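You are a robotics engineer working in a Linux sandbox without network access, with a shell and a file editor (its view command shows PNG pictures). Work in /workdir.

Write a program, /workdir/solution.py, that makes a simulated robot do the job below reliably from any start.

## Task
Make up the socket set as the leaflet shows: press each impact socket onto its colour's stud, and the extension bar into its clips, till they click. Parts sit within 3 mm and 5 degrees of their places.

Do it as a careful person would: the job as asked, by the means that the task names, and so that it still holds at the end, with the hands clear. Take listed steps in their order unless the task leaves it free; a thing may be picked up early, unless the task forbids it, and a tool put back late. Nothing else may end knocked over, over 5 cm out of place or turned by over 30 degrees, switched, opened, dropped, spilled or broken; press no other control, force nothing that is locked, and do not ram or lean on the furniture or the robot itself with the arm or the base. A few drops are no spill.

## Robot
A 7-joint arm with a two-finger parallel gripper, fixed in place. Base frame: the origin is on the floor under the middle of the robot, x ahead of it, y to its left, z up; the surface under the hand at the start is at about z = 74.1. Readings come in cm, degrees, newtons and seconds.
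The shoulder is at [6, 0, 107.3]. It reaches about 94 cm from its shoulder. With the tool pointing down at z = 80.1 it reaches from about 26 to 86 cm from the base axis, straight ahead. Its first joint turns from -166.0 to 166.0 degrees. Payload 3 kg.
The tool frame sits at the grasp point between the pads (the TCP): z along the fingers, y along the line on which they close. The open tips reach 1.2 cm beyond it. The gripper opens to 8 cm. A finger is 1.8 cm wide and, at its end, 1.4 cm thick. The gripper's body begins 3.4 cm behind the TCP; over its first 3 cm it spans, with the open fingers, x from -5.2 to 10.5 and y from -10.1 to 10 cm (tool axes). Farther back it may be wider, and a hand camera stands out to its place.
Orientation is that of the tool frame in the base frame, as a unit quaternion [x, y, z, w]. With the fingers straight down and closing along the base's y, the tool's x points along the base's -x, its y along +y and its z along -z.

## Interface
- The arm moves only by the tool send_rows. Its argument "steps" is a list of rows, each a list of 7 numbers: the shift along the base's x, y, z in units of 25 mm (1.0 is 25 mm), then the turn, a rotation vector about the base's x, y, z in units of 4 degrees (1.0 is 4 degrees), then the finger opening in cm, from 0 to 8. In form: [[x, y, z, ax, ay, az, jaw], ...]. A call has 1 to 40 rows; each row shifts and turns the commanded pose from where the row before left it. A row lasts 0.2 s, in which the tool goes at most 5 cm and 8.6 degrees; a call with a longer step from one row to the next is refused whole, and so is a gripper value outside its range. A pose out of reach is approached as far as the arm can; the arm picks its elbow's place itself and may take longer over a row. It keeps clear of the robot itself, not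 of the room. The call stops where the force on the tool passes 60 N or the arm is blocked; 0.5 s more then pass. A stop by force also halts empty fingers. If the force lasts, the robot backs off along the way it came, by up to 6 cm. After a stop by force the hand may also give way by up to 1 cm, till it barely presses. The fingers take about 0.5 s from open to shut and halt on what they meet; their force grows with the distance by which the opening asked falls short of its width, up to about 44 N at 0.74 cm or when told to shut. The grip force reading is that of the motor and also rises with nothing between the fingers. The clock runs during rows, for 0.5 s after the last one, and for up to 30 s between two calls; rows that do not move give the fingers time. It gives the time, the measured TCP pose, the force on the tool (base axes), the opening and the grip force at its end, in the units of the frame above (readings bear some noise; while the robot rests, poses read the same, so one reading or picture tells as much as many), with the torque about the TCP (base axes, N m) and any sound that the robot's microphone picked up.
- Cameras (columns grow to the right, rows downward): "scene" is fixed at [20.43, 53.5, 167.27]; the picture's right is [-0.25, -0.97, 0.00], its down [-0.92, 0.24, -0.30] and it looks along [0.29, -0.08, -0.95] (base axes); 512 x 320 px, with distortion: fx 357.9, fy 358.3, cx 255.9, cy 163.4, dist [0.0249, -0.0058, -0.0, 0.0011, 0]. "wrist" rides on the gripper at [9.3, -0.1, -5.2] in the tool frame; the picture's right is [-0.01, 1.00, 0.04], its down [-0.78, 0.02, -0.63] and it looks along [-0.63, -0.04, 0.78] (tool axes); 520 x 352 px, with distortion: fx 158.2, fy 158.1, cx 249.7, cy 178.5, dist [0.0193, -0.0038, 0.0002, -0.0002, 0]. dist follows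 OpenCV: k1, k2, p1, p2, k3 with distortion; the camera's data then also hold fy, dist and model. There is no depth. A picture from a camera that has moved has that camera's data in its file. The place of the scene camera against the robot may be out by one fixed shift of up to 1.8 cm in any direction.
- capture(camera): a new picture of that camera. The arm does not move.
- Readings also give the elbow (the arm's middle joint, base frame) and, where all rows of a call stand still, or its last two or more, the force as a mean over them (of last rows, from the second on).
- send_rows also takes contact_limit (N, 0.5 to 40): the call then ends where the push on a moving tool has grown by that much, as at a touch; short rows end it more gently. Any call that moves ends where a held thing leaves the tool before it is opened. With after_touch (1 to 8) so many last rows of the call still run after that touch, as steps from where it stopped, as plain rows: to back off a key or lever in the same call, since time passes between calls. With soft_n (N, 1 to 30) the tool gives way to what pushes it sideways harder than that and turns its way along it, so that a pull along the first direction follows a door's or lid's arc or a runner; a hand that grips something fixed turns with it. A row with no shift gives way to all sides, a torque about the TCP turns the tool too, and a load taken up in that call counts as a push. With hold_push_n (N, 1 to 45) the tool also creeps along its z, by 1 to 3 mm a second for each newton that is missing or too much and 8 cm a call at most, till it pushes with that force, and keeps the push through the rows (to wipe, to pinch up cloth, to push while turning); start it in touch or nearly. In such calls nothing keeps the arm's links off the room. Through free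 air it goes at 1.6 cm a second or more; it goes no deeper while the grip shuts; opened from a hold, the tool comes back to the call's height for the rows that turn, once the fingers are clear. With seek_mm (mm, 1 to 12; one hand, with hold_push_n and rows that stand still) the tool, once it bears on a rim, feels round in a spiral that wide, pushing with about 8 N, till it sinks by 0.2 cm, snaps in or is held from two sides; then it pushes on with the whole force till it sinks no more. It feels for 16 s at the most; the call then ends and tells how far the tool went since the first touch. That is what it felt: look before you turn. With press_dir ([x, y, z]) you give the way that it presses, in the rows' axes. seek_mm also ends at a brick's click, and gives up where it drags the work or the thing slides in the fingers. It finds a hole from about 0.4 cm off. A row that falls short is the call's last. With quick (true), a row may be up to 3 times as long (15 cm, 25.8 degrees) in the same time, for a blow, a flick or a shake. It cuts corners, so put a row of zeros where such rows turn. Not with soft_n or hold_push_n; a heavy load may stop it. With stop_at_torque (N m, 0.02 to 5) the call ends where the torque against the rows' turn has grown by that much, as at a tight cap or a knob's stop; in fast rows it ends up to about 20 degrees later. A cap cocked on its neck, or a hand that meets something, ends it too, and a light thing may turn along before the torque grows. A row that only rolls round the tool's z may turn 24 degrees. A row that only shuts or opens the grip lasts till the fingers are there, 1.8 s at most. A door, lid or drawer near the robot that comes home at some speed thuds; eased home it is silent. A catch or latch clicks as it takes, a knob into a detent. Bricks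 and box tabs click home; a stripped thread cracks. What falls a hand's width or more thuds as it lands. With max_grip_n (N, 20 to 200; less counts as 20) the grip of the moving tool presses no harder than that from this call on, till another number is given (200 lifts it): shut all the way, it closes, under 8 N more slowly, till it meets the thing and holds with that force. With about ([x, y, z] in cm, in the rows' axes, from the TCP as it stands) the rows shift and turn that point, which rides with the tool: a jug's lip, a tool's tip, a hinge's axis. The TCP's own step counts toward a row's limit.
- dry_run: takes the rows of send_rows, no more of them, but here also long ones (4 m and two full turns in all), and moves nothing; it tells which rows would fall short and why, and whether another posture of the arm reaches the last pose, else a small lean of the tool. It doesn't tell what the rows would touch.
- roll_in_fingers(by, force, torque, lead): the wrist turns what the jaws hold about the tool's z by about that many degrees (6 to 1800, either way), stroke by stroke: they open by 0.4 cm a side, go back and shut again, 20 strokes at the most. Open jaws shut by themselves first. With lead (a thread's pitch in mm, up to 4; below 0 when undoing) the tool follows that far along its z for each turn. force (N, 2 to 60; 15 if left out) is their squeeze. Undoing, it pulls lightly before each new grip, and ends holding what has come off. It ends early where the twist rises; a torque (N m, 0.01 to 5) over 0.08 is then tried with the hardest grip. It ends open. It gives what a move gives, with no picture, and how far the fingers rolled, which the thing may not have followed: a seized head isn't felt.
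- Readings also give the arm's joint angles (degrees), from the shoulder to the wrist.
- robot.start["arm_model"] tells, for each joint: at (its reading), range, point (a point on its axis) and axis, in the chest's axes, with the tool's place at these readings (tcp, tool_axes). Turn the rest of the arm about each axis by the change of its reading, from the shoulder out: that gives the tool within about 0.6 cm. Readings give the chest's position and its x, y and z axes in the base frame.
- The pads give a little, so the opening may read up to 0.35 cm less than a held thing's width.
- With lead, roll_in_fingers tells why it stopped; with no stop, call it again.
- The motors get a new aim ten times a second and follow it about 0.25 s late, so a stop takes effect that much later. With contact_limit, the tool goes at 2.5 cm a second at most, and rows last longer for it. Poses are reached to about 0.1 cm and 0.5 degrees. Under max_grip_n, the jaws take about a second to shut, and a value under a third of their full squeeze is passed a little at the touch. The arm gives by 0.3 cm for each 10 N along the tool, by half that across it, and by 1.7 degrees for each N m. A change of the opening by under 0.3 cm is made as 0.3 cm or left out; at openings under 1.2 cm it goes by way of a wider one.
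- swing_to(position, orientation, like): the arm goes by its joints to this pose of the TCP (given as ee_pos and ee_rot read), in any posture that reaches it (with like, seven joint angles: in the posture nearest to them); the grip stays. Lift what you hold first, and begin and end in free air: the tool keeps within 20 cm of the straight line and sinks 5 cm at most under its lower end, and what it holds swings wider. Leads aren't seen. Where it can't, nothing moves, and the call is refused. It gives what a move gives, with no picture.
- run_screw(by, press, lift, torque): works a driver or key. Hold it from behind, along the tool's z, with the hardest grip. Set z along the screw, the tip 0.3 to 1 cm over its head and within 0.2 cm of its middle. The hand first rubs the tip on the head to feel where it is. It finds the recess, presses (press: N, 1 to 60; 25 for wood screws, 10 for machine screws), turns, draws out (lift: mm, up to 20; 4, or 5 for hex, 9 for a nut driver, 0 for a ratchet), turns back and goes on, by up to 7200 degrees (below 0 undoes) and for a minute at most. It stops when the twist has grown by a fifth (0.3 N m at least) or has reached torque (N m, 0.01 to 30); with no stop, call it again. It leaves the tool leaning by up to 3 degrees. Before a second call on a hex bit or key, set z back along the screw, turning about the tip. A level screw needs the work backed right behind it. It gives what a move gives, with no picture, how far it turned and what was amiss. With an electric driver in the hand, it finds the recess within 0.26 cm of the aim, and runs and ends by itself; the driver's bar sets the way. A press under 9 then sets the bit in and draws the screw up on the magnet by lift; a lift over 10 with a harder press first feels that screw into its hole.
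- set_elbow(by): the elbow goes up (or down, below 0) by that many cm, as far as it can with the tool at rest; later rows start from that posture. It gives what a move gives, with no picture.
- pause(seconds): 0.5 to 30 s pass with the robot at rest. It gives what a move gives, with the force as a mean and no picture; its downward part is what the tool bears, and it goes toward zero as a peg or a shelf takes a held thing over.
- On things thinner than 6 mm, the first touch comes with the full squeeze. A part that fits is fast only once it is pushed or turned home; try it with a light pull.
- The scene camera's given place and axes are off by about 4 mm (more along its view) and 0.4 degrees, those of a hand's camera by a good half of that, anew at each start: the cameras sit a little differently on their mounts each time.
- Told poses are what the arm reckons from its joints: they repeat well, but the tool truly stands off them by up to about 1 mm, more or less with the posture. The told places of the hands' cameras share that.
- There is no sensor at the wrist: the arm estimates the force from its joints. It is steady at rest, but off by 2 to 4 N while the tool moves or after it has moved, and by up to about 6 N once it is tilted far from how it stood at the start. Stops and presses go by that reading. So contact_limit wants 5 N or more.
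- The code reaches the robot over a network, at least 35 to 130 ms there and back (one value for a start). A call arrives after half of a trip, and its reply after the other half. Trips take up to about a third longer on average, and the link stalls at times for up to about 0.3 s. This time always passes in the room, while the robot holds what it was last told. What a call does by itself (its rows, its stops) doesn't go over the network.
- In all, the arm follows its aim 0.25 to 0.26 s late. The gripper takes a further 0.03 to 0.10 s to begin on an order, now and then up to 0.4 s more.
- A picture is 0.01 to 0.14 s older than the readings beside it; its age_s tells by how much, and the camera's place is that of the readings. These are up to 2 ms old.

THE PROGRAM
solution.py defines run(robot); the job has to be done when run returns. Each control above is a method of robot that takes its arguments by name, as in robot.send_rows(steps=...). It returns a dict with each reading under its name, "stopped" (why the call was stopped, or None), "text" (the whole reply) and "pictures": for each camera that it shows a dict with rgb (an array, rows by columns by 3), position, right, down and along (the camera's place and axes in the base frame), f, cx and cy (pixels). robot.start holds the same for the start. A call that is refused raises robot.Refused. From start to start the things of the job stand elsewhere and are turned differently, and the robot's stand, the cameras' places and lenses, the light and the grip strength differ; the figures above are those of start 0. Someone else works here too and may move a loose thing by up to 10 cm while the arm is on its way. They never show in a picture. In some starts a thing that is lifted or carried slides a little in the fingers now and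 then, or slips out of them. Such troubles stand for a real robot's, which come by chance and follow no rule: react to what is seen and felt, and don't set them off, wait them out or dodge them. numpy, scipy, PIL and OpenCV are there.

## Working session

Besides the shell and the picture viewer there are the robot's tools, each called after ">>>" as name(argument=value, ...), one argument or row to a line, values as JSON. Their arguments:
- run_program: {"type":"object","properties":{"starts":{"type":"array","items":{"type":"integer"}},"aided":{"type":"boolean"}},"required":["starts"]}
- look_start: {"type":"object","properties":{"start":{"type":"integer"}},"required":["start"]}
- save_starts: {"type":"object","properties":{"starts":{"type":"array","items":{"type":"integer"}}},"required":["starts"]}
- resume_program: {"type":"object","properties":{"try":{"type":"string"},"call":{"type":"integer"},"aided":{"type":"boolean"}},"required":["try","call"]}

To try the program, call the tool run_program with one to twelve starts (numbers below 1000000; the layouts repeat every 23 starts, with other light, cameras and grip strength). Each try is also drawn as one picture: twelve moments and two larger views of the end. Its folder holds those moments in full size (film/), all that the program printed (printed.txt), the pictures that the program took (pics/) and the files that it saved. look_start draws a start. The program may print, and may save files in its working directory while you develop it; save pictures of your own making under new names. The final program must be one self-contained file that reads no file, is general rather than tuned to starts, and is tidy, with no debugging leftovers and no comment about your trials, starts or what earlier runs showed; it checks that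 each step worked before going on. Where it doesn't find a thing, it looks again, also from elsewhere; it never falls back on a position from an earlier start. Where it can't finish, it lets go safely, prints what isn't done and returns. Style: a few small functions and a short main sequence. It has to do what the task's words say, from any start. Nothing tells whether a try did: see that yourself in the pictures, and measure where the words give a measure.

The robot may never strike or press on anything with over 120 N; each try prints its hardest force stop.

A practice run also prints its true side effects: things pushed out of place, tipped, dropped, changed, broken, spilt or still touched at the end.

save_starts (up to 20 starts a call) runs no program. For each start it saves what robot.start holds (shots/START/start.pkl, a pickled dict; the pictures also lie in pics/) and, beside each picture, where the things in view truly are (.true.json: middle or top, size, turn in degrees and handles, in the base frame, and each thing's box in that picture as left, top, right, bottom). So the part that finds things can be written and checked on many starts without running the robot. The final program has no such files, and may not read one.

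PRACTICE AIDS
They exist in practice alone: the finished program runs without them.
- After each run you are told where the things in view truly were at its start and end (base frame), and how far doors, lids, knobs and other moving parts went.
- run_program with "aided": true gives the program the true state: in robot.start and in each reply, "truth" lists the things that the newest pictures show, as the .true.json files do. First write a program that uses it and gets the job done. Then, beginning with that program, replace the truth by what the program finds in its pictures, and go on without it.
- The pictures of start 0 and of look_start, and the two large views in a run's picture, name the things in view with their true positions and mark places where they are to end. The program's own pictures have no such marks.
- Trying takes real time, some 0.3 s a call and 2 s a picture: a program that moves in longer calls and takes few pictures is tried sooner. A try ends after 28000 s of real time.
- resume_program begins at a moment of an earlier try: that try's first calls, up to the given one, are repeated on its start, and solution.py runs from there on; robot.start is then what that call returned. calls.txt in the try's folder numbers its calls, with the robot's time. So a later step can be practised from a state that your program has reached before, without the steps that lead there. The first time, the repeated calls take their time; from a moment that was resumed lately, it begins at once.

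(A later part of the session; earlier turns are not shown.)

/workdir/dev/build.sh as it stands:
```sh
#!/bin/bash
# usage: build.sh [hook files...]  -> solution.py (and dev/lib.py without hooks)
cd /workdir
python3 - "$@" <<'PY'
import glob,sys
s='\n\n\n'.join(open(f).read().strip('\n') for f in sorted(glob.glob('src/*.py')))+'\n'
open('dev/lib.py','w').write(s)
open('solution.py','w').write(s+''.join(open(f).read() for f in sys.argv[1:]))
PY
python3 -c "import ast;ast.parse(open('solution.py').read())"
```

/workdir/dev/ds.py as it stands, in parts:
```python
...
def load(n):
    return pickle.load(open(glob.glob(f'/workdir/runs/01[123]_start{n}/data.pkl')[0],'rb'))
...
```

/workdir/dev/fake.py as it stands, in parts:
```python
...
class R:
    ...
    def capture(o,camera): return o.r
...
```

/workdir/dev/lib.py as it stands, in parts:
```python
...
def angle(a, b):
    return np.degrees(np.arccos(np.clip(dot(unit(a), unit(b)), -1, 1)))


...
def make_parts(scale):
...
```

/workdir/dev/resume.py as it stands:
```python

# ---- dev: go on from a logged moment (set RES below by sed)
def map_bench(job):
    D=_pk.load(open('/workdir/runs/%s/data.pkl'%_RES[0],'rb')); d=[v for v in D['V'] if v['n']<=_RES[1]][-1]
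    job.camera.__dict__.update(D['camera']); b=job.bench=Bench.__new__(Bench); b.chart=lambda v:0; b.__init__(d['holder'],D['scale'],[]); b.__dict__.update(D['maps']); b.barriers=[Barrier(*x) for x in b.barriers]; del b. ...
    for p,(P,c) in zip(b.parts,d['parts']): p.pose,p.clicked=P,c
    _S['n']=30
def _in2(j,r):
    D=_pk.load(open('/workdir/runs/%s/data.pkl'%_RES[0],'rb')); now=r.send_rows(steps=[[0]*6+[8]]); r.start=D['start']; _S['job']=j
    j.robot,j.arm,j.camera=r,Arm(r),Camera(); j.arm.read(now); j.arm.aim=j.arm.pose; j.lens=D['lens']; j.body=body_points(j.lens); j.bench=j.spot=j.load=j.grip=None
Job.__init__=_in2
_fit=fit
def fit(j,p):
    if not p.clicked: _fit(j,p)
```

View /workdir/runs/044_start85/film.png

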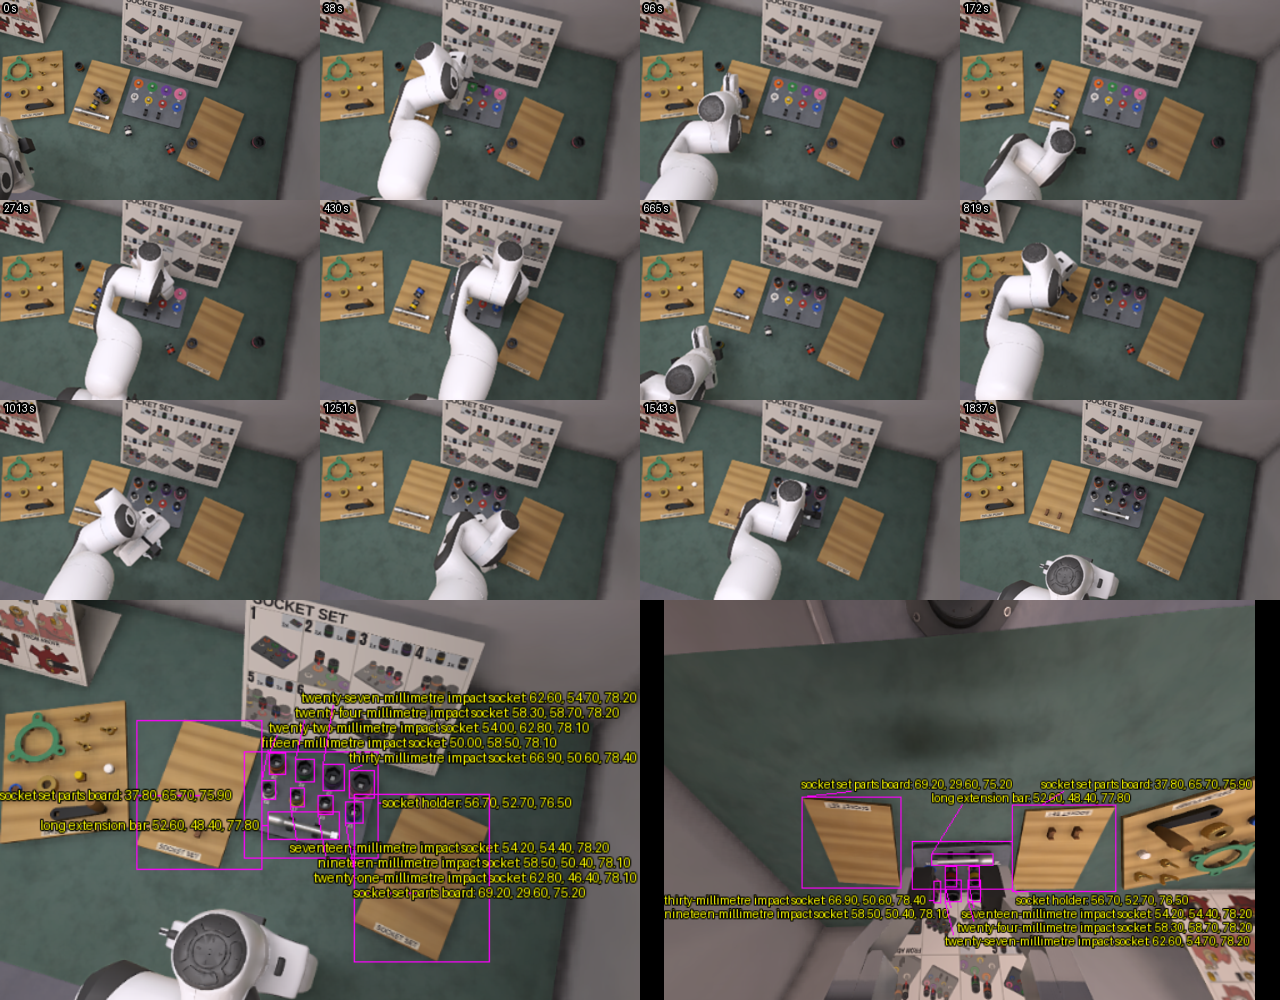

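```bash
cd /workdir && cat > dev/end044.py <<'EOF'
import numpy as np
D={74:"54 16.5 75.6 -4;44.7 16.8 77.2 -6;50.9 16.3 77.2 175;57.1 15.8 77.2 -94;63.3 15.4 77.2 -96;45.2 23 77.2 -4;51.4 22.5 77.3 176;57.6 22.1 77.3 175;63.8 21.6 77.4 -94;53.6 10.3 76.9 -5",
75:"63.4 10.3 76.2 -87;62.6 18.3 77.6 6;62.9 12.9 77.6 -175;63.2 7.5 77.6 -178;63.5 2.2 77.6 -86;68 18.6 77.6 -86;68.3 13.2 77.7 -176;68.6 7.8 77.7 93;68.9 2.5 77.7 -86;58.1 10 77.3 -87",
76:"61.2 9.5 75.1 -73;58.4 17.4 76.5 -162;60.1 12.1 76.5 16;61.7 6.8 76.5 -163;63.3 1.5 76.5 17;63.7 19 76.5 108;65.4 13.7 76.6 -162;67 8.4 76.7 -163;68.6 3.1 76.6 -73;55.9 7.9 76.3 -73",
77:"62.9 -.9 75 -178;71.5 -.2 76.5 -180;65.7 -.4 76.5 92;60 -.6 76.6 -176;54.2 -.9 76.5 -179;71.7 -6 76.5 -177;65.9 -6.2 76.6 -177;60.2 -6.4 76.6 -88;54.4 -6.6 76.6 2;62.7 4.8 76.2 -178",
78:"68 -9.9 76 -94;68.2 -1 77.6 177;67.8 -6.9 77.6 -95;67.4 -12.8 77.6 175;67 -18.7 77.6 175;74.1 -1.4 77.7 175;73.7 -7.3 77.8 -94;73.3 -13.2 77.7 -95;72.9 -19.1 77.7 -4;62.1 -9.5 77.2 -94",
79:"67.9 11.1 75.9 -93;67.9 20.1 77.4 -93;67.7 14.1 77.4 177;67.4 8.2 77.4 86;67.1 2.2 77.4 178;73.9 19.8 77.4 -3;73.6 13.9 77.5 87;73.3 7.9 77.5 88;73 2 77.5 -3;62 11.4 77.1 -93",
80:"66.7 -10 74.9 -99;67.6 -1.6 76.4 171;66.7 -7.2 76.4 169;65.8 -12.7 76.4 173;65 -18.3 76.3 -99;73.2 -2.5 76.4 -9;72.3 -8.1 76.6 -100;71.4 -13.6 76.5 170;70.5 -19.2 76.4 80;61.1 -9.1 76.1 -99",
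81:"36 52.3 76.4 61;31.9 44.3 78 -28;34.9 49.5 78 151;37.8 54.7 78 -30;40.7 59.9 78 -118;26.7 47.2 78 57;29.7 52.4 78.1 60;32.6 57.6 78.1 -29;35.5 62.9 78.1 -30;41.2 49.4 77.7 61",
82:"38 -28.2 75.4 -53;32.9 -21.9 76.8 -147;36.1 -26.2 76.8 127;39.4 -30.6 76.9 126;42.6 -34.9 76.8 -54;37.2 -18.7 76.9 -142;40.5 -23 77 -143;43.7 -27.4 77 -143;46.9 -31.7 77 -54;33.7 -31.4 76.5 -53",
83:"55.8 45.9 75.7 -42;49 51.5 77.2 -42;53.3 47.6 77.3 -41;57.7 43.7 77.3 -41;62.1 39.8 77.2 -133;52.9 55.9 77.2 47;57.2 52 77.3 -130;61.6 48.1 77.3 -42;66 44.2 77.3 49;51.9 41.6 76.9 -42",
84:"65.5 8.8 75.7 -90;65.2 16.9 77.1 -177;65.1 11.5 77.1 87;65.1 6.1 77.2 -2;65.1 .7 77.1 -3;70.6 16.8 77.1 2;70.5 11.5 77.2 90;70.5 6.1 77.2 -179;70.5 .7 77.2 2;60.1 8.8 76.8 -91",
85:"56.7 52.7 76.5 -43;50 58.5 78.1 -43;54.2 54.4 78.2 47;58.5 50.4 78.1 -44;62.8 46.4 78.1 -133;54 62.8 78.1 46;58.3 58.7 78.2 136;62.6 54.7 78.2 137;66.9 50.6 78.4 47;52.6 48.4 77.8 -43"}
import sys; sys.path.insert(0,'dev')
from lib import make_parts
P={p.name:p for p in make_parts(1)}
order=[next(p for n,p in P.items() if k in n) for k in ('15','17','19','21','22','24','27','30','bar')]
M=np.array([p.seat[:3,3] for p in order])
Z=[]
for n,s in D.items():
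    A=np.array([[float(v) for v in r.split()] for r in s.split(';')]); h,A=A[0],A[1:]
    m=M[:,0]+1j*M[:,1]; w=(A[:,0]-h[0])+1j*(A[:,1]-h[1])
    k=np.vdot(m[:8]-m[:8].mean(),w[:8]-w[:8].mean())/np.vdot(m[:8]-m[:8].mean(),m[:8]-m[:8].mean()); S=abs(k)
    e=abs(w-k*m); dz=A[:,2]-h[2]-S*M[:,2]-S*(1.45-1.825)
    yaw=(A[:,3]-np.degrees(np.angle(k))+45)%90-45
    print(n,'S %.3f'%S,'xy max %.2f'%e.max(),'dz',np.round(dz,2),'3d max %.2f'%np.hypot(e,dz).max(),'yaw max %.1f'%abs(yaw).max(),'bar dir',round((A[8,3]-h[3]+180)%360-180))
EOF
python3 dev/end044.py; grep -il stop runs/044_start8[145]/calls.txt; cat src/30_arm.py
```

```text
74 S 1.073 xy max 0.08 dz [-0.04 -0.04 -0.04 -0.04 -0.04 -0.04 -0.04  0.06 -0.01] 3d max 0.09 yaw max 1.7 bar dir -1
75 S 0.928 xy max 0.10 dz [-0.02 -0.02 -0.02 -0.02 -0.02 -0.01 -0.01 -0.01 -0.04] 3d max 0.10 yaw max 2.8 bar dir 0
76 S 0.956 xy max 0.10 dz [-0.06 -0.06 -0.06 -0.06 -0.06 -0.05  0.05 -0.05  0.03] 3d max 0.12 yaw max 1.0 bar dir 0
77 S 0.994 xy max 0.09 dz [-0.02 -0.02  0.08 -0.02 -0.02 -0.02 -0.02 -0.02 -0.02] 3d max 0.09 yaw max 2.1 bar dir 0
78 S 1.020 xy max 0.02 dz [ 0.05  0.05  0.05  0.05  0.15  0.14  0.04  0.04 -0.05] 3d max 0.15 yaw max 1.1 bar dir 0
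79 S 1.026 xy max 0.09 dz [-0.07 -0.07 -0.07 -0.07 -0.07 -0.07 -0.07 -0.07 -0.06] 3d max 0.11 yaw max 1.3 bar dir 0
80 S 0.971 xy max 0.08 dz [ 0.02  0.02  0.02 -0.08  0.02  0.12  0.02 -0.08  0.01] 3d max 0.14 yaw max 2.1 bar dir 0
81 S 1.031 xy max 0.07 dz [0.03 0.03 0.03 0.03 0.03 0.02 0.02 0.02 0.04] 3d max 0.07 yaw max 3.7 bar dir 0
82 S 0.932 xy max 0.08 dz [-0.02 -0.02  0.08 -0.02  0.08  0.08  0.08  0.08 -0.04] 3d max 0.12 yaw max 3.7 bar dir 0
83 S 1.011 xy max 0.09 dz [-0.04  0.06  0.06 -0.04 -0.04 -0.04 -0.04 -0.04 -0.04] 3d max 0.10 yaw max 1.7 bar dir 0
84 S 0.929 xy max 0.07 dz [-0.02 -0.02  0.08 -0.02 -0.02 -0.01 -0.01 -0.01 -0.04] 3d max 0.08 yaw max 3.3 bar dir -1
85 S 1.016 xy max 0.08 dz [0.05 0.15 0.05 0.05 0.05 0.05 0.05 0.25 0.05] 3d max 0.25 yaw max 0.6 bar dir 0
# ---------------------------------------------------------------- the arm

DOWN = np.diag([-1.0, 1.0, -1.0, 1.0])
OPEN = 8.0
FINGERTIP = 1.2  # how far the fingers reach beyond the tool's origin
LONGEST_SWING = np.array([55, 55, 55, 55, 55, 55, 130])  # for each joint, in one call
Posture = namedtuple("Posture", "joints elbow wrist hinge slack")


def finger_points(jaw, side):
    """Points on one finger, in the tool frame."""
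    return np.vstack([grid([-half, 0, half], side * (jaw / 2 + np.array([0, thick])), [z])
                      for z, half, thick in ((FINGERTIP, 0.87, 1.4), (0.3, 0.88, 1.65), (-0.6, 0.9, 1.95),
                                             (-1.6, 1.0, 2.3), (-2.7, 1.05, 2.65))])


def body_points(lens):
    """Points on the gripper's body, its camera and the last link, in the tool frame."""
    across = np.linspace(-1, 1, 13)
    return np.vstack([grid([-1.9, 0, 1.9], 9.2 * across, [-3.4]),
                      grid([-2.3, 2.3], 10.1 * across, [-4.4]),
                      grid([-2.8, 2.8], 10.4 * across[::2], [-7.0, -9.8]),
                      grid([0], [-10.2, 10.2], [-4.4, -7.0]),
                      grid([-5.25, -3.7], [-2.1, 0, 2.1], [-4.65, -8.6]),
                      apply(turn(45 * Z), grid([-9.0], [-2.2, 2.2], [-11.0, -15.0])),
                      grid([4.0, 6.5], [-1.5, 1.5], [-6.0]),
                      lens + grid([-1.2, 0.45], [-1.8, 0, 1.8], [-0.05]),
                      lens + grid([1.5], [-1.8, 0, 1.8], [-1.8, -4.0])]
                     + [5 * ring(np.arange(0, 360, 30)) - z * Z for z in (12, 16, 20, 25)])


class Arm:
    """Moves the tool, and knows what the arm can reach."""

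    def __init__(self, robot):
        self.robot = robot
        model = robot.start["arm_model"]
        self.points, tcp = (np.add(model[name], robot.start["chest position"]) for name in ("point", "tcp"))
        self.axes, self.ranges = np.array(model["axis"]), np.array(model["range"])
        self.shoulder = self.points[0]
        upper, fore, hand = np.diff([self.shoulder, self.points[3], self.points[4], tcp], axis=0)
        self.upper, self.upper_skew = norm(upper), angle(upper, self.axes[2])
        self.fore, self.fore_skew = norm(fore), np.radians(angle(fore, self.axes[4]))
        self.hand_length, self.crank = hand @ self.axes[6], norm(np.cross(hand, self.axes[6]))
        self.jaw, self.heard_click, self.heard_stray_pop = OPEN, False, False
        self.read(robot.start)
        self.home, self.home_joints, self.aim = self.pose, self.joints, self.pose

    def read(self, reply):
        self.pose = shift(reply["ee_pos"])
        self.pose[:3, :3] = Rotation.from_quat(reply["ee_rot"]).as_matrix()
        self.force, self.gap = np.array(reply["ft_force"]), reply["finger_gap"]
        self.joints, self.stopped = np.array(reply["joint angles"]), bool(reply.get("stopped"))
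        for sound in re.findall("snap|click|pop", str(reply.get("heard"))):  # a pop undoes a click
            self.heard_stray_pop |= sound == "pop" and not self.heard_click
            self.heard_click = sound != "pop"

    def bearing(self, point):
        return heading(point - self.shoulder)

    def polar_pose(self, bearing, distance, height, inward=0, spin=0):
        """A tool pose that points down, or leans in toward the base."""
        return (shift(self.shoulder * (X + Y)) @ turn(bearing * Z) @ shift([distance, 0, height])
                @ turn(inward * Y) @ turn(spin * Z) @ DOWN)

    def tool_poses(self, joints):
        """The tool's pose for each of these sets of joint angles."""
        poses = np.tile(self.home, (len(joints), 1, 1))
        for point, axis, changes in reversed(list(zip(self.points, self.axes, (joints - self.home_joints).T))):
            turns = np.array([turn(change * axis) for change in changes])
            poses = shift(point) @ turns @ shift(-point) @ poses
        return poses

    def posture(self, poses):
        """The arm's posture, elbow up, for each of these tool poses. The slack is the reach
        that is left; it is negative where there is no such posture."""
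        z = poses[..., :3, 2]
        wrist = top = poses[..., :3, 3] - self.hand_length * z - self.shoulder
        for pace in (1, 1, 0.7, 0.5, 0.5, 0.4, 0.4):
            out, span = unit(wrist * (X + Y)), np.clip(norm(wrist), 10, self.upper + self.fore - 1e-6)
            bend = np.arccos((span ** 2 + self.fore ** 2 - self.upper ** 2) / (2 * span * self.fore))
            slope = (np.arcsin(unit(wrist)[..., 2]) - bend)[..., None]
            forearm = out * np.cos(slope - self.fore_skew) + Z * np.sin(slope - self.fore_skew)
            left, hinge = np.cross(Z, out), np.cross(forearm, z)
            crank = unit(np.cross(z, hinge * np.sign(dot(hinge, left))[..., None] + 0.03 * left))
            miss = top - self.crank * crank - wrist
            wrist, hinge = wrist + pace * miss, np.cross(crank, z)
        elbow = wrist - self.fore * (out * np.cos(slope) + Z * np.sin(slope))
        lift = angle_round(left, Z, elbow) - self.upper_skew
        joints = np.stack([heading(wrist), lift, 0 * lift, angle_round(left, Z, forearm) - lift,
                           angle_round(forearm, left, hinge), angle_round(hinge, forearm, z),
                           angle_round(z, hinge, poses[..., :3, 1])], -1)
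        middle = self.ranges.mean(1)
        slack = np.where(norm(miss) < 0.7, self.upper + self.fore - norm(wrist), -1)
        return Posture(middle + wrap(joints - middle), elbow + self.shoulder, wrist + self.shoulder, hinge, slack)

    def strain(self, poses):
        """A cost that grows toward the limits of the arm and is infinite beyond them."""
        joints, *_, slack = self.posture(poses)
        spare = np.minimum(joints - self.ranges[:, 0], self.ranges[:, 1] - joints).min(-1)
        cost = (4 * ramp(slack, 2.5, 0) ** 2 + 4 * ramp(slack, 38, 48)
                + 3 * ramp(spare, 25, 5) ** 2 + 4 * ramp(abs(joints[..., 4]), 55, 90))
        return np.where((slack < 0.05) | (slack > 48) | (spare < 5), np.inf, cost)

    def swing(self, joints, goal=None):
        """Turn all joints evenly to these angles, which bring the tool near the goal; tells whether it got there."""
        legs = int(np.max(abs(joints - self.joints) / LONGEST_SWING)) + 1
        stops = np.linspace(self.joints, joints, legs + 1)[1:]
        poses = self.tool_poses(stops)
        poses[-1] = poses[-1] if goal is None else goal
        for stop, pose in zip(stops, poses):
            try:
                reply = self.robot.swing_to(position=pose[:3, 3].tolist(), like=stop.tolist(),
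                                            orientation=Rotation.from_matrix(pose[:3, :3]).as_quat().tolist())
                arrived = self.settle(reply, pose)
            except self.robot.Refused:
                arrived = self.move(pose)
            if not arrived:
                return False
        return True

    def carry(self, route):
        """Go gently where these joint angles lead the tool; tells whether it went the whole way."""
        poses = self.tool_poses(np.vstack(np.linspace([self.joints, *route[:-1]], route, 16, axis=1)))
        steps = inv(poses[:-1]) @ poses[1:]
        rows = np.cumsum(np.maximum(norm(steps[:, :3, 3]) / 2.2, norm(turn_of(steps)) / 6)) // 1
        return self.follow([*poses[np.nonzero(np.diff(rows))[0]], poses[-1]])

    def settle(self, reply, aim):
        """Take in the reply to a move; tells whether the tool went the whole way."""
        self.read(reply)
        arrived = not self.stopped and "out of reach" not in reply["text"]
        self.aim = aim if arrived else self.pose
        return arrived

    def follow(self, poses, **options):
        """Send one row for each pose; tells whether the tool went the whole way."""
        for chunk in (poses[start:start + 40] for start in range(0, len(poses), 40)):
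            rows = [np.r_[(b - a)[:3, 3] / 2.5, turn_of(b @ inv(a)) / 4, self.jaw].tolist()
                    for a, b in zip([self.aim] + chunk, chunk)]
            if not self.settle(self.robot.send_rows(steps=rows, **options), chunk[-1]):
                return False
        return True

    def move(self, goal, step=2.0, **options):
        """Go straight to a goal in free air; tells whether the tool got there."""
        way, swivel = (goal - self.aim)[:3, 3], turn_of(inv(self.aim) @ goal)
        shares = np.linspace(0, 1, int(max(norm(way) / step, norm(swivel) / 6)) + 2)[1:]
        if not self.follow([shift(share * way) @ self.aim @ turn(share * swivel) for share in shares], **options):
            return False
        error = inv(self.aim) @ self.pose  # rows are relative, so the reckoned aim must not drift off the tool
        self.aim = self.aim @ shift(0.4 * error[:3, 3]) @ turn(0.4 * turn_of(error))
        return True

    def set_jaw(self, opening):
        self.jaw = float(min(opening, OPEN))
        self.follow([self.aim] * 2)
```

```bash
cd /workdir && cmp solution.py dev/solution_clean_ctx8.py && echo same; cat runs/044_start85/pics/010_wrist.json; echo; ls runs/044_start85/pics | tail -3; cat dev/log.py; cat dev/res.sh; cat dev/base.py
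```

```text
same
{"position": [49.33, 8.76, 110.39], "right": [-0.122, 0.9922, -0.0248], "down": [0.9229, 0.1227, 0.3649], "along": [0.3652, 0.0216, -0.9307], "f": 147.1, "cx": 254.9, "cy": 173.7, "fy": 147.2, "dist": [0.0283, -0.0043, -0.0005, 0.0005, 0], "model": "radial", "age_s": 0.048}
985_wrist.png
993_wrist.json
993_wrist.png


# ---- dev logging
import pickle as _pk, time as _tm, traceback as _tb
np.set_printoptions(precision=2,suppress=True,linewidth=200)
_TN={'fifteen':15,'seventeen':17,'nineteen':19,'twenty-one':21,'twenty-two':22,'twenty-four':24,'twenty-seven':27,'thirty':30}
def _tname(t): return 'extension bar' if 'extension' in t['name'] else '%d mm socket'%_TN[t['name'].split('-milli')[0]] if 'impact' in t['name'] else t['name']
_S=dict(n=0,t=0,T={},V=[],job=None,log=None,ev=[])
def _L(*a):
    print('%3d %4.0f'%(_S['n'],_S['t']),*[('%.2f'%x if isinstance(x,(float,np.floating)) else x) for x in a],file=_S['log'],flush=True)
def _E(*a):
    _L('!!',*a); _S['ev'].append('%d:'%_S['n']+' '.join('%.2f'%x if isinstance(x,(float,np.floating)) else str(x) for x in a))
def _err(name,P):
    t=_S['T'].get(name)
    if P is None: return 'None'
    s='%s ax%s'%(P[:3,3].round(1),P[:3,2])
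    return s if t is None else s+' err%s tilt %d'%((P[:3,3]-t['centre']).round(2),t['tilt'])
def _pol(a,P):
    o=P[:3,3]-a.shoulder; l=turn(-heading(o)*Z)@P; t=lean(-Z,l[:3,2])
    return np.array([heading(o),norm(o[:2]),P[2,3],*turn_of(t)[:2],heading((inv(t)@l@DOWN)[:3,0])])
class _Rob:
    def __init__(o,r): o.r=r; o.start=r.start; o.Refused=r.Refused
    def __getattr__(o,k):
        def f(**a):
            try: r=getattr(o.r,k)(**a)
            except o.r.Refused as e: _E('REFUSED',k); _L(str(e)[:300],a if k=='swing_to' else '',_S.get('q')); raise
            if k=='swing_to' and _S['n']>14 and not r.get('stopped') and abs(np.subtract(r['joint angles'],a['like'])).max()>12: _E('posture'); _L(np.round(a['like']),np.round(r['joint angles']))
            _S['n']+=1; _S['t']=r.get('time_s',_S['t']); _S['q']=r.get('joint angles',_S.get('q'))
            if k=='capture':
                _S['T'].update({_tname(t):t for t in r.get('truth') or []})
                if a['camera']=='wrist': _S['V'].append(dict(n=_S['n'],pic={x:y for x,y in r['pictures']['wrist'].items() if x!='rgb'},all=dict(_S['T'])))
            if r.get('stopped'): _E('slip' if 'left the tool' in str(r['stopped']) else 'STOP '+str(r['stopped']).split(': ')[-1][22:50]); _L(r['text'][:400].replace('\n',' '))
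            elif 'out of reach' in r['text']: _E('REACH'); _L('   R',len(a.get('steps',[])),[l for l in r['text'].split('\n') if 'reach' in l],np.array(_S['q']).round())
            if r.get('heard') and r['heard']!='snap': _E('heard',r['heard'])
            if k=='send_rows' and len(a['steps'])==1 and a['steps'][0][2]<-.01: _L('      z',r['ee_pos'][2],*['%.0f'%x for x in r['ft_force']],r.get('heard') or '_',r['ee_pos'][:2])
            return r
        return f
def _wrap(name,after):
    f=globals()[name]
    def g(*a,**k):
        t=_tm.process_time(); r=f(*a,**k); after(r,_tm.process_time()-t,*a,**k); return r
    globals()[name]=g
_look=Job.look
def _lk(j):
    v=_look(j); b=j.bench
    _S['V'][-1].update(q=j.arm.joints,tool=j.arm.pose,gap=j.arm.gap,load=j.load and j.load.name,grip=j.grip,holder=b and b.holder,parts=b and [(p.pose,p.clicked) for p in b.parts]); _L('  look',_pol(j.arm,j.arm.pose).round(),np.array(_S['q']).round(),'gap',j.arm.gap); return v
Job.look=_lk
_wrap('identify',lambda r,t,b,vs,p,near,w=14:(w!=16 or r[0]>.05) and _L('   id' if w!=16 else '     other',p.name[:2],len(vs),float(r[0]),_err(p.name,r[1])))
_wrap('inspect',lambda r,t,j,p,g:_L(' inspect',p.name[:2],r,t) if r else _E('miss',p.name[:2]))
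_wrap('calibrate',lambda r,t,*a:_L('calib',_err('socket holder',r[0]),r[1],_S['job'].camera.error) if r else _E('nocalib'))
_wrap('plan_grasp',lambda r,t,j,p:_L(' grasp',p.name[:2],float(r.cost),'jaw',float(r.jaw),_pol(j.arm,r.pose).round(1),'grip',r.grip[:3,3],r.grip[:3,2],'spot',j.spot,t) if r else _E('nograsp',p.name[:2]))
_wrap('fit_part',lambda r,t,vs,p,P,re,*a,**k:re[0]==0.4 and _L('   pre',float(r[1][0]),(r[0]-P)[:3,3],_err(p.name,P)))
_wrap('pick',lambda r,t,j,p:_L(' picked gap',j.arm.gap,'of',p.width(j.grip)) if r else _E('nopick',p.name[:2]))
_wrap('measure_part',lambda r,t,vs,p,P,*a,**k:'spread' in k and _L('   hand',float(r[1][0]),(r[0]-_S['job'].grip)[:3,3],'ang',angle(r[0][:3,2],_S['job'].grip[:3,2]),'roll',wrap(heading((inv(_S['job'].grip)@r[0])[:3,0]),90),_err(p.name,_S['job'].arm.pose@r[0])))
_wrap('track_holder',lambda r,t,v,P,*a:_L('   holder',float(r[0]),(r[1]-_S['job'].bench.holder)[:2,3],'yaw',heading(r[1][:3,0]),*((r[1][:2,3]-h['centre'][:2],h['yaw']) if (h:=_S['T'].get('socket holder')) else ())))
_wrap('find_holder_again',lambda r,t,j:_E('refind holder'))
_wrap('survey',lambda r,t,j,b:_S['n']>20 and _E('survey'))
_wrap('press_home',lambda r,t,j,p:_E('press_home',p.name[:2],r,j.arm.heard_click))
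_wrap('set_down',lambda r,t,j,g:_L(' set down',_pol(j.arm,g).round(2)))
_wrap('press_in',lambda r,t,j,g:_L(' pressed',_pol(j.arm,g).round(2)) if r else _E('noentry',float(g[2,3])))
_wrap('deliver',lambda r,t,j:0)
_wrap('wiggle',lambda r,t,a:_L('wiggle'))
_wrap('fit',lambda r,t,j,p:_L('FITTED',p.name,t))
_cs=check_spot
def check_spot(j,v):
    s=j.spot; _cs(j,v)
    if s is not j.spot: _E('respot',float(norm(s-j.spot)))
_init=Job.__init__
def _in(j,r): _S['job']=j; _init(j,r)
Job.__init__=_in
_run=run
def run(robot):
    _S['log']=open('log.txt','w')
    try: _run(_Rob(robot))
    except Exception: _L(_tb.format_exc()); raise
    finally:
        j=_S['job']
        if j.bench and _S['T']:
            T={_tname(t):t for t in robot.capture(camera='scene')['truth']}; _S['final']=T; _L('final tilts',[(k[:2],t['tilt']) for k,t in T.items() if t['tilt']>0 and k[0] in '123e'])
        print(" ".join(_S["ev"][:16])); _L('cpu',_tm.process_time())
        if j.bench: j.bench.cells=None
        _pk.dump(dict(V=_S['V'],camera=j.camera.__dict__,ev=_S['ev'],scale=j.bench and j.bench.scale,start={k:v for k,v in robot.start.items() if k!='pictures'},lens=j.lens,final=_S.get('final'),maps=j.bench and dict(barriers=[tuple(x) for x in j.bench.barriers],**{k:getattr(j.bench,k) for k in ('bare','board_distance','foreign_distance','unknown_distance','edge_distance','vacant','surface')})),open('data.pkl','wb'))
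#!/bin/bash
# res.sh RUN CALL : build solution.py that goes on from that logged moment (empty hand); use with resume_program
cd /workdir; dev/build.sh dev/log.py dev/resume.py; echo "_RES=('$1',$2)" >> solution.py
import numpy as np, cv2, pickle
from scipy.spatial.transform import Rotation as Rot

def unit(v):
    v=np.asarray(v,float); return v/np.linalg.norm(v)
def down(yaw):
    return (Rot.from_euler('z',yaw,degrees=True)*Rot.from_quat([0,1,0,0])).as_matrix()
class Arm:
    def __init__(s,robot):
        s.r=robot; s.take(robot.start); s.jaw=8.0
        s.p=s.pos.copy(); s.R=s.rot.copy()
        w=robot.start['pictures'].get('wrist') or robot.capture(camera='wrist')['pictures']['wrist']
        s.cp=s.rot.T@(w['position']-s.pos); s.cR=s.rot.T@np.array([w['right'],w['down'],w['along']]).T
    def take(s,r):
        s.last=r; s.pos=np.array(r['ee_pos']); s.rot=Rot.from_quat(r['ee_rot']).as_matrix(); return r
    def go(s,p,R=None,jaw=None,v=4.0,w=8.0,**k):
        R=s.rot if R is None else R
        if jaw is not None: s.jaw=jaw
        d=np.array(p)-s.pos; rv=np.degrees(Rot.from_matrix(R@s.rot.T).as_rotvec())
        n=int(max(1,np.ceil(np.linalg.norm(d)/v),np.ceil(np.linalg.norm(rv)/w)))
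        rows=[list(d/n/2.5)+list(rv/n/4)+[s.jaw]]*n
        for i in range(0,n,40):
            r=s.take(s.r.send_rows(steps=rows[i:i+40],**k))
        return r
    def look(s,target,dist,R):
        c=np.array(target)-dist*(R@s.cR[:,2])
        return s.go(c-R@s.cp,R)
```

```bash
cd /workdir && cat > dev/calls.py <<'EOF'
import sys,json,glob,itertools
d=sys.argv[1]
C=[l.split() for l in open(d+'/calls.txt')]
C=[(int(c[0]),float(c[1]),c[3]) for c in C]
J=sorted(glob.glob(d+'/pics/*.json'))[2:]
k=0; out=[]; t0=0
for name,g in itertools.groupby(C,key=lambda c:c[2]):
    g=list(g)
    if name=='capture':
        for c in g:
            j=json.load(open(J[k])); p=j.get('position'); out.append(f"\n#{c[0]} {c[1]:.0f}s pic{J[k].split('/')[-1][:3]} ({p[0]:.0f},{p[1]:.0f},{p[2]:.0f})"); k+=1
    else: out.append(f" {name[:2]}{len(g)}")
print(''.join(out))
EOF
python3 dev/calls.py runs/044_start85
```

```text
#1 0s pic001 (43,25,180) sw1
#3 3s pic003 (11,44,110) sw1
#5 6s pic006 (31,42,110) sw1
#7 8s pic008 (45,28,110) sw1
#9 9s pic010 (49,9,110) sw1
#11 12s pic013 (34,12,106) sw1
#13 14s pic015 (15,29,106) se1 sw2 se1
#18 22s pic022 (48,55,90) se1 sw1 se1
#22 28s pic027 (53,50,92) se1 sw1 se1
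#26 32s pic031 (48,44,86) se1 sw3 se1
#32 39s pic039 (59,52,92) se1 sw1 se1
#36 44s pic044 (62,58,91) se1 sw1 se1
#40 56s pic049 (49,65,91) se1 sw1 se1
#44 61s pic054 (39,51,90) se1 sw1 se1
#48 69s pic059 (43,55,88) se4
#53 79s pic065 (43,55,89) se2 sw1 se1
#58 85s pic071 (39,51,90) se1 sw2 se1
#63 92s pic077 (28,63,91) se1 sw2 se1
#68 102s pic084 (43,55,88) se5
#74 116s pic092 (64,60,89) se2 sw1 se1
#79 121s pic097 (60,50,90) se1 sw1 se1
#83 127s pic100 (51,29,91) se1 sw1 se2
#88 145s pic101 (36,29,90) se5 sw4 se1
#99 167s pic101 (40,29,87) se9 sw1 se1
#111 182s pic102 (56,42,90) se1 sw1 se1
#115 188s pic102 (44,57,91) se1 sw3 se2
#122 200s pic104 (21,65,91) se5 sw1 se1
#130 217s pic105 (34,71,91) se11 sw1 se1
#144 236s pic106 (38,53,87) se1 sw1 se1
#148 242s pic106 (59,42,88) se1 sw1 se2
#153 250s pic108 (43,58,84) se5 sw1 se1
#161 266s pic121 (35,41,86) se22 sw1 se1
#186 292s pic133 (43,57,91) se1 sw1 se1
#190 298s pic133 (39,46,88) se1 sw3 se2
#197 307s pic133 (58,57,92) se5 sw1 se1
#205 325s pic134 (47,55,88) se9 sw4 se1
#220 344s pic135 (47,55,89) se1 sw1 se1
#224 349s pic135 (36,49,90) se1 sw1 se2
#229 358s pic139 (30,37,90) se5 sw1 se1
#237 375s pic147 (27,45,91) se21 sw1 se1
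#261 400s pic156 (36,50,84) se1 sw1 se1
#265 406s pic172 (36,42,90) se1 sw1 se2
#270 415s pic176 (22,36,90) se5 sw1 se1
#278 432s pic182 (22,39,88) se18 sw1 se1
#299 455s pic191 (50,56,90) se23 sw2 se1
#326 487s pic218 (32,68,90) se1 sw1 se1
#330 492s pic222 (24,80,89) se1 sw1 se1
#334 500s pic230 (35,83,92) se5 sw1 se1
#342 516s pic239 (20,51,94) se21 sw1 se1
#366 542s pic255 (14,42,90) se1 sw1 se1
#370 547s pic259 (25,38,87) se1 sw1 se2
#375 556s pic264 (26,43,87) se5
#381 572s pic273 (52,54,90) se2 sw1 se1
#386 578s pic298 (73,17,90) se1 sw1 se1
#390 584s pic303 (77,28,90) se1 sw1 se2
#395 592s pic308 (80,27,87) se5 sw3 se1
#405 611s pic317 (58,48,90) se11 sw3 se1
#421 632s pic339 (59,47,90) se1 sw1 se1
#425 638s pic367 (51,25,89) se1 sw1 se2
#430 644s pic371 (52,37,91) se5
#436 655s pic375 (54,36,88) se2 sw1 se1
#441 660s pic384 (54,55,90) se1 sw1 se1
#445 665s pic409 (25,59,91) se1 sw1 se2
#450 672s pic413 (38,53,91) se5 sw1 se1
#458 688s pic418 (42,67,87) se21 sw1 se1
#482 714s pic425 (31,45,86) se1 sw1 se1
#486 719s pic430 (19,37,90) se1 sw2 se2
#492 730s pic434 (15,53,90) se5 sw1 se1
#500 748s pic439 (13,49,84) se8 sw4 se1
#514 768s pic450 (22,51,95) se1 sw1 se1
#518 774s pic467 (31,48,90) se1 sw1 se2
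#523 780s pic471 (19,39,89) se5 sw1 se1
#531 795s pic476 (20,43,87) se21 sw1 se1
#555 821s pic482 (21,43,86) se1 sw1 se1
#559 826s pic487 (19,40,89) se1 sw2 se2
#565 839s pic492 (12,49,90) se5 sw1 se1
#573 859s pic497 (14,52,87) se10 sw4 se1
#589 880s pic505 (46,57,90) se1 sw1 se1
#593 885s pic530 (32,46,90) se1 sw1 se2
#598 892s pic534 (43,37,90) se5 sw1 se1
#606 908s pic540 (38,36,81) se21 sw1 se1
#630 934s pic549 (38,41,95) se1 sw1 se1
#634 939s pic563 (49,42,91) se1 sw4 se2
#642 953s pic567 (37,30,89) se4
#647 964s pic573 (38,33,87) se2 sw4 se1
#655 972s pic581 (52,50,90) se1 sw1 se1
#659 978s pic606 (41,57,91) se1 sw2 se2
#665 994s pic610 (28,63,91) se5 sw3 se1
#675 1014s pic616 (48,71,85) se3 sw1 se1
#681 1021s pic624 (38,42,95) se9 sw4 se1
#696 1042s pic641 (46,35,90) se1 sw2 se1
#701 1050s pic645 (32,32,89) se1 sw1 se2
#706 1056s pic650 (34,35,87) se5 sw1 se1
#714 1072s pic658 (54,44,90) se2 sw1 se1
#719 1077s pic683 (44,27,90) se1 sw1 se1
#723 1081s pic687 (47,41,90) se1 sw2 se1
#728 1090s pic695 (52,22,81) se1 sw1 se14 sw1 se1
#747 1121s pic701 (52,22,79) se1 sw1 se1
#751 1126s pic709 (55,22,90) se1 sw2 se1
#756 1135s pic713 (61,38,90) se1 sw1 se12 sw1 se1
#773 1165s pic719 (51,22,81) se1 sw1 se1
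#777 1170s pic730 (47,32,94) se1 sw2 se1
#782 1179s pic736 (46,33,94) se1 sw1 se2
#787 1190s pic751 (54,40,91) se5 sw1 se1
#795 1206s pic756 (42,24,89) se10 sw1 se1
#808 1222s pic761 (44,26,87) se1 sw1 se1
#812 1227s pic770 (58,42,90) se1 sw4 se2
#820 1242s pic775 (55,40,89) se5
#826 1257s pic779 (69,44,91) se2 sw4 se1
#834 1266s pic784 (53,53,92) se1 sw1 se1
#838 1272s pic803 (62,41,91) se1 sw2 se2
#844 1282s pic808 (52,52,91) se5 sw2
#852 1300s pic813 (69,51,93) se2 sw2 se1
#858 1307s pic830 (62,41,91) se1 sw1 se1
#862 1312s pic834 (52,52,92) se1 sw1 se2
#867 1321s pic839 (72,51,91) se5 sw1 se1
#875 1336s pic845 (56,44,88) se10 sw1 se1
#888 1353s pic853 (39,28,89) se1 sw1 se1
#892 1358s pic866 (44,26,90) se1 sw4 se2
#900 1370s pic870 (34,36,90) se5
#906 1386s pic878 (56,35,81) se2 sw4 se1
#914 1396s pic885 (44,35,96) se1 sw1 se1
#918 1401s pic893 (40,25,89) se1 sw2 se2
#924 1410s pic897 (29,33,90) se5 sw1 se1
#932 1429s pic903 (28,28,83) se8 sw3 se1
#945 1447s pic911 (43,37,101) se1 sw1 se1
#949 1453s pic917 (41,27,89) se1 sw1 se2
#954 1459s pic921 (33,43,90) se5 sw1 se1
#962 1474s pic927 (43,35,86) se21 sw1 se1
#986 1501s pic935 (32,36,88) se1 sw5 se1
#994 1515s pic948 (33,33,90) se1 sw1 se2
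#999 1522s pic952 (32,47,90) se5 sw1 se1
#1007 1537s pic960 (38,40,91) se46 sw1 se70 sw1 se63 sw1 se72 sw2 se1
#1265 1772s pic966 (50,39,84) se1 sw1 se1
#1269 1776s pic975 (37,29,89) se1 sw2 se1
#1274 1786s pic979 (50,33,90) se1 sw3 se1
#1280 1798s pic985 (41,22,83) se5 sw1 se1
#1288 1812s pic993 (45,37,95) se20 sw1 se1
```

```bash
cd /workdir && sed -i "s#J=sorted(glob.glob(d+'/pics/\*.json'))\[2:\]#J=sorted(glob.glob(d+'/pics/*.json'),key=lambda f:int(f.split('/')[-1].split('_')[0]))[2:]#; s#J\[k\].split('/')\[-1\]\[:3\]#J[k].split('/')[-1].split('_')[0]#" dev/calls.py && python3 dev/calls.py runs/044_start85 | sed -n 12,62p; cat src/80_job.py | sed -n 1,75p
```

```text
#32 39s pic039 (59,52,92) se1 sw1 se1
#36 44s pic044 (62,58,91) se1 sw1 se1
#40 56s pic049 (49,65,91) se1 sw1 se1
#44 61s pic054 (39,51,90) se1 sw1 se1
#48 69s pic059 (43,55,88) se4
#53 79s pic065 (43,55,89) se2 sw1 se1
#58 85s pic071 (39,51,90) se1 sw2 se1
#63 92s pic077 (28,63,91) se1 sw2 se1
#68 102s pic084 (43,55,88) se5
#74 116s pic092 (64,60,89) se2 sw1 se1
#79 121s pic097 (60,50,90) se1 sw1 se1
#83 127s pic102 (44,57,91) se1 sw1 se2
#88 145s pic108 (43,58,84) se5 sw4 se1
#99 167s pic121 (35,41,86) se9 sw1 se1
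#111 182s pic135 (36,49,90) se1 sw1 se1
#115 188s pic139 (30,37,90) se1 sw3 se2
#122 200s pic147 (27,45,91) se5 sw1 se1
#130 217s pic156 (36,50,84) se11 sw1 se1
#144 236s pic172 (36,42,90) se1 sw1 se1
#148 242s pic176 (22,36,90) se1 sw1 se2
#153 250s pic182 (22,39,88) se5 sw1 se1
#161 266s pic191 (50,56,90) se22 sw1 se1
#186 292s pic218 (32,68,90) se1 sw1 se1
#190 298s pic222 (24,80,89) se1 sw3 se2
#197 307s pic230 (35,83,92) se5 sw1 se1
#205 325s pic239 (20,51,94) se9 sw4 se1
#220 344s pic255 (14,42,90) se1 sw1 se1
#224 349s pic259 (25,38,87) se1 sw1 se2
#229 358s pic264 (26,43,87) se5 sw1 se1
#237 375s pic273 (52,54,90) se21 sw1 se1
#261 400s pic298 (73,17,90) se1 sw1 se1
#265 406s pic303 (77,28,90) se1 sw1 se2
#270 415s pic308 (80,27,87) se5 sw1 se1
#278 432s pic317 (58,48,90) se18 sw1 se1
#299 455s pic339 (59,47,90) se23 sw2 se1
#326 487s pic367 (51,25,89) se1 sw1 se1
#330 492s pic371 (52,37,91) se1 sw1 se1
#334 500s pic375 (54,36,88) se5 sw1 se1
#342 516s pic384 (54,55,90) se21 sw1 se1
#366 542s pic409 (25,59,91) se1 sw1 se1
#370 547s pic413 (38,53,91) se1 sw1 se2
#375 556s pic418 (42,67,87) se5
#381 572s pic425 (31,45,86) se2 sw1 se1
#386 578s pic430 (19,37,90) se1 sw1 se1
#390 584s pic434 (15,53,90) se1 sw1 se2
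#395 592s pic439 (13,49,84) se5 sw3 se1
#405 611s pic450 (22,51,95) se11 sw3 se1
#421 632s pic467 (31,48,90) se1 sw1 se1
#425 638s pic471 (19,39,89) se1 sw1 se2
#430 644s pic476 (20,43,87) se5
#436 655s pic482 (21,43,86) se2 sw1 se1
# ---------------------------------------------------------------- moving about and looking

TABLE_GUESS = 74.1  # the table's height as the task gives it
SURE = 0.06  # a part with this merit counts as found


class Job:
    """The robot, what it knows of the bench, and what it holds."""

    def __init__(self, robot):
        self.robot, self.arm, self.camera = robot, Arm(robot), Camera()
        picture = robot.start["pictures"]["wrist"]
        self.camera.learn_white(picture["rgb"], 0.04)
        self.lens = apply(inv(self.arm.pose), picture["position"])
        self.body = body_points(self.lens)
        self.bench = self.spot = None
        self.load = self.grip = None  # the part in the fingers, and its pose in the tool frame

    def look(self):
        view = View(self.robot.capture(camera="wrist")["pictures"]["wrist"], self.camera)
        view.blank_hand(self.arm.pose, self.arm.gap)
        return view.develop()

    def travel(self, goal):
        """Go up and over everything, then feel down to the goal; tells whether the tool got there."""
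        arm, above, near = self.arm, raised(self, goal, TRAVEL_HEIGHT), raised(self, goal)
        if not arm.move(departure(self, arm.aim)):
            return False
        if self.load and not arm.carry(plan_route(self, above, low=True)):
            if arm.stopped or not arm.move(raised(self, arm.aim, TRAVEL_HEIGHT)):
                return False
        *by_way_of, last = plan_route(self, above)
        return (all(map(arm.swing, by_way_of)) and arm.swing(last, above) and arm.move(near)
                and (np.allclose(near, goal) or arm.move(goal, 0.5, contact_limit=10)))

    def look_at(self, target, dislike, **options):
        self.travel(plan_view(self, target, dislike, **options))
        return self.look()


def slanting(degrees):
    return lambda sights: abs(angle(sights, -Z) - degrees) / 15


def survey(job, bearing):
    """Views from high up of the table round this bearing."""
    side = np.sign(bearing - job.arm.bearing(job.arm.aim[:3, 3])) or 1
    views = []
    for aside, distance, height, inward in ((-36, 52, 30, 10), (-12, 56, 30, 10), (12, 56, 30, 10),
                                            (36, 52, 30, 10), (25, 36, 24, 25), (-25, 36, 24, 25)):
        pose = job.arm.polar_pose(bearing + side * aside, distance, TABLE_GUESS + height, inward)
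        if job.bench:
            job.travel(pose)
        else:
            job.arm.swing(job.arm.posture(pose).joints, pose)
        views.append(job.look())
    return views


def holder_hint(job):
    """Where the scene camera seems to show the holder."""
    view = View(job.robot.capture(camera="scene")["pictures"]["scene"], Camera())
    view.camera.learn_white(view.rgb, 0.04)
    return spot_holder(view.develop(), np.array([20, 0, TABLE_GUESS + PLATE[2]]), 75, SCALES)[1][:3, 3]


def map_bench(job):
    """Find the holder, calibrate the hand's camera on it, and map what lies round it."""
    near = holder_hint(job)
    for elsewhere in (0, 50, 25, 0, 50):
        bearing = np.clip(job.arm.bearing(near), -20, 80)
        overviews = survey(job, bearing)
        job.camera.learn_white([view.rgb for view in overviews[:4]], 0.04)
        job.camera.error = np.zeros(8)
        sightings = [sighting for view in overviews if (sighting := sight_holder(view.develop(), near, 45))]
```

```bash
cd /workdir && cat > dev/sig.py <<'EOF'
import sys,glob,re,numpy as np
for d in sorted(glob.glob(sys.argv[1])):
    C=[l.split() for l in open(d+'/calls.txt')]
    s=''.join({'capture':'C','send_rows':'r','swing_to':'w'}.get(c[3],'?') for c in C); t=np.array([float(c[1]) for c in C]); dt=np.diff(np.r_[0,t])
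    slips=[m.start()+1 for m in re.finditer('C(?=rrw)',s)]
    cut=[n for n in slips if not s[:n-1].endswith('wr')]
    long=[(m.start()+1,m.end()) for m in re.finditer('r{28,}',s)]
    odd=[(i+1,round(dt[i],1)) for m in re.finditer('r{14,}',s) for i in range(m.start()+5,m.end()-3) if 1.15<dt[i]<2.2 and dt[i]-np.median(dt[m.start():m.end()])>0.38]
    print(d[-2:],'look-then-leave',slips,'travel cut short',len(cut),'long pushes',long, 'slow',odd if d[-2:] in('81','84','85') else '')
EOF
python3 dev/sig.py 'runs/044_*'; echo; python3 dev/sig.py 'runs/043_*' | cut -c1-150; for d in runs/043_*; do echo ${d: -2} $(grep -c '!! slip' $d/log.txt); done | xargs
cat > solution.py <<'EOF'
def run(robot):
    s = robot.start
    print({k: s.get(k) for k in ("stopped", "heard", "ee_pos", "ft_force", "finger_gap")})
    for t in robot.capture(camera="scene").get("truth") or []:
        if "holder" in t["name"] or "impact" in t["name"]:
            print(t["name"][:14], t["centre"], t["tilt"])
EOF
```

```text
74 look-then-leave [] travel cut short 0 long pushes [] slow 
75 look-then-leave [161, 183, 424, 592, 612, 795] travel cut short 5 long pushes [(111, 142), (205, 238)] slow 
76 look-then-leave [] travel cut short 0 long pushes [(96, 126), (148, 186), (207, 243), (263, 304), (359, 393), (450, 481), (534, 572), (626, 661), (714, 741)] slow 
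77 look-then-leave [] travel cut short 0 long pushes [] slow 
78 look-then-leave [467] travel cut short 1 long pushes [] slow 
79 look-then-leave [154, 412, 652] travel cut short 3 long pushes [(102, 135), (177, 210), (233, 268), (492, 527), (712, 750)] slow 
80 look-then-leave [] travel cut short 0 long pushes [] slow 
81 look-then-leave [138, 273, 390, 441] travel cut short 3 long pushes [(79, 109), (190, 226), (228, 256), (296, 327), (543, 571), (674, 720), (813, 851), (853, 882), (903, 931)] slow []
82 look-then-leave [138, 382, 547, 606, 657, 791] travel cut short 6 long pushes [] slow 
83 look-then-leave [] travel cut short 0 long pushes [(59, 107), (127, 166), (187, 231), (253, 287), (393, 437), (528, 568), (623, 655), (713, 749)] slow 
84 look-then-leave [59, 879] travel cut short 2 long pushes [(112, 147), (149, 176), (197, 233), (235, 268), (291, 322), (343, 385), (471, 508), (510, 542), (593, 627), (629, 661), (715, 754), (756, 784)] slow []
85 look-then-leave [53, 74, 381, 436, 647, 714, 826, 852, 906] travel cut short 8 long pushes [(1008, 1053), (1055, 1124), (1126, 1188), (1190, 1261)] slow []

62 look-then-leave [] travel cut short 0 long pushes [(632, 665)] slow 
63 look-then-leave [94] travel cut short 1 long pushes [] slow 
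64 look-then-leave [64] travel cut short 1 long pushes [] slow 
65 look-then-leave [201, 510, 534, 556] travel cut short 4 long pushes [(63, 103), (125, 167), (346, 377), (399, 443), (683, 719), (806, 845), (896, 9
66 look-then-leave [] travel cut short 0 long pushes [(425, 455)] slow 
67 look-then-leave [] travel cut short 0 long pushes [] slow 
68 look-then-leave [] travel cut short 0 long pushes [(64, 108), (168, 207), (269, 310), (330, 370), (456, 496), (578, 618), (707, 745), (798, 835)] s
69 look-then-leave [] travel cut short 0 long pushes [(57, 100), (121, 163), (205, 239), (281, 318), (373, 412), (510, 549), (634, 677), (733, 774), (
70 look-then-leave [] travel cut short 0 long pushes [(139, 168), (189, 221), (242, 280), (364, 398), (487, 517), (681, 710)] slow 
71 look-then-leave [] travel cut short 0 long pushes [] slow 
72 look-then-leave [] travel cut short 0 long pushes [(100, 140), (161, 199), (546, 581), (714, 755)] slow 
73 look-then-leave [] travel cut short 0 long pushes [] slow 
62 0 63 2 64 1 65 5 66 0 67 0 68 0 69 0 70 0 71 0 72 0 73 0
```

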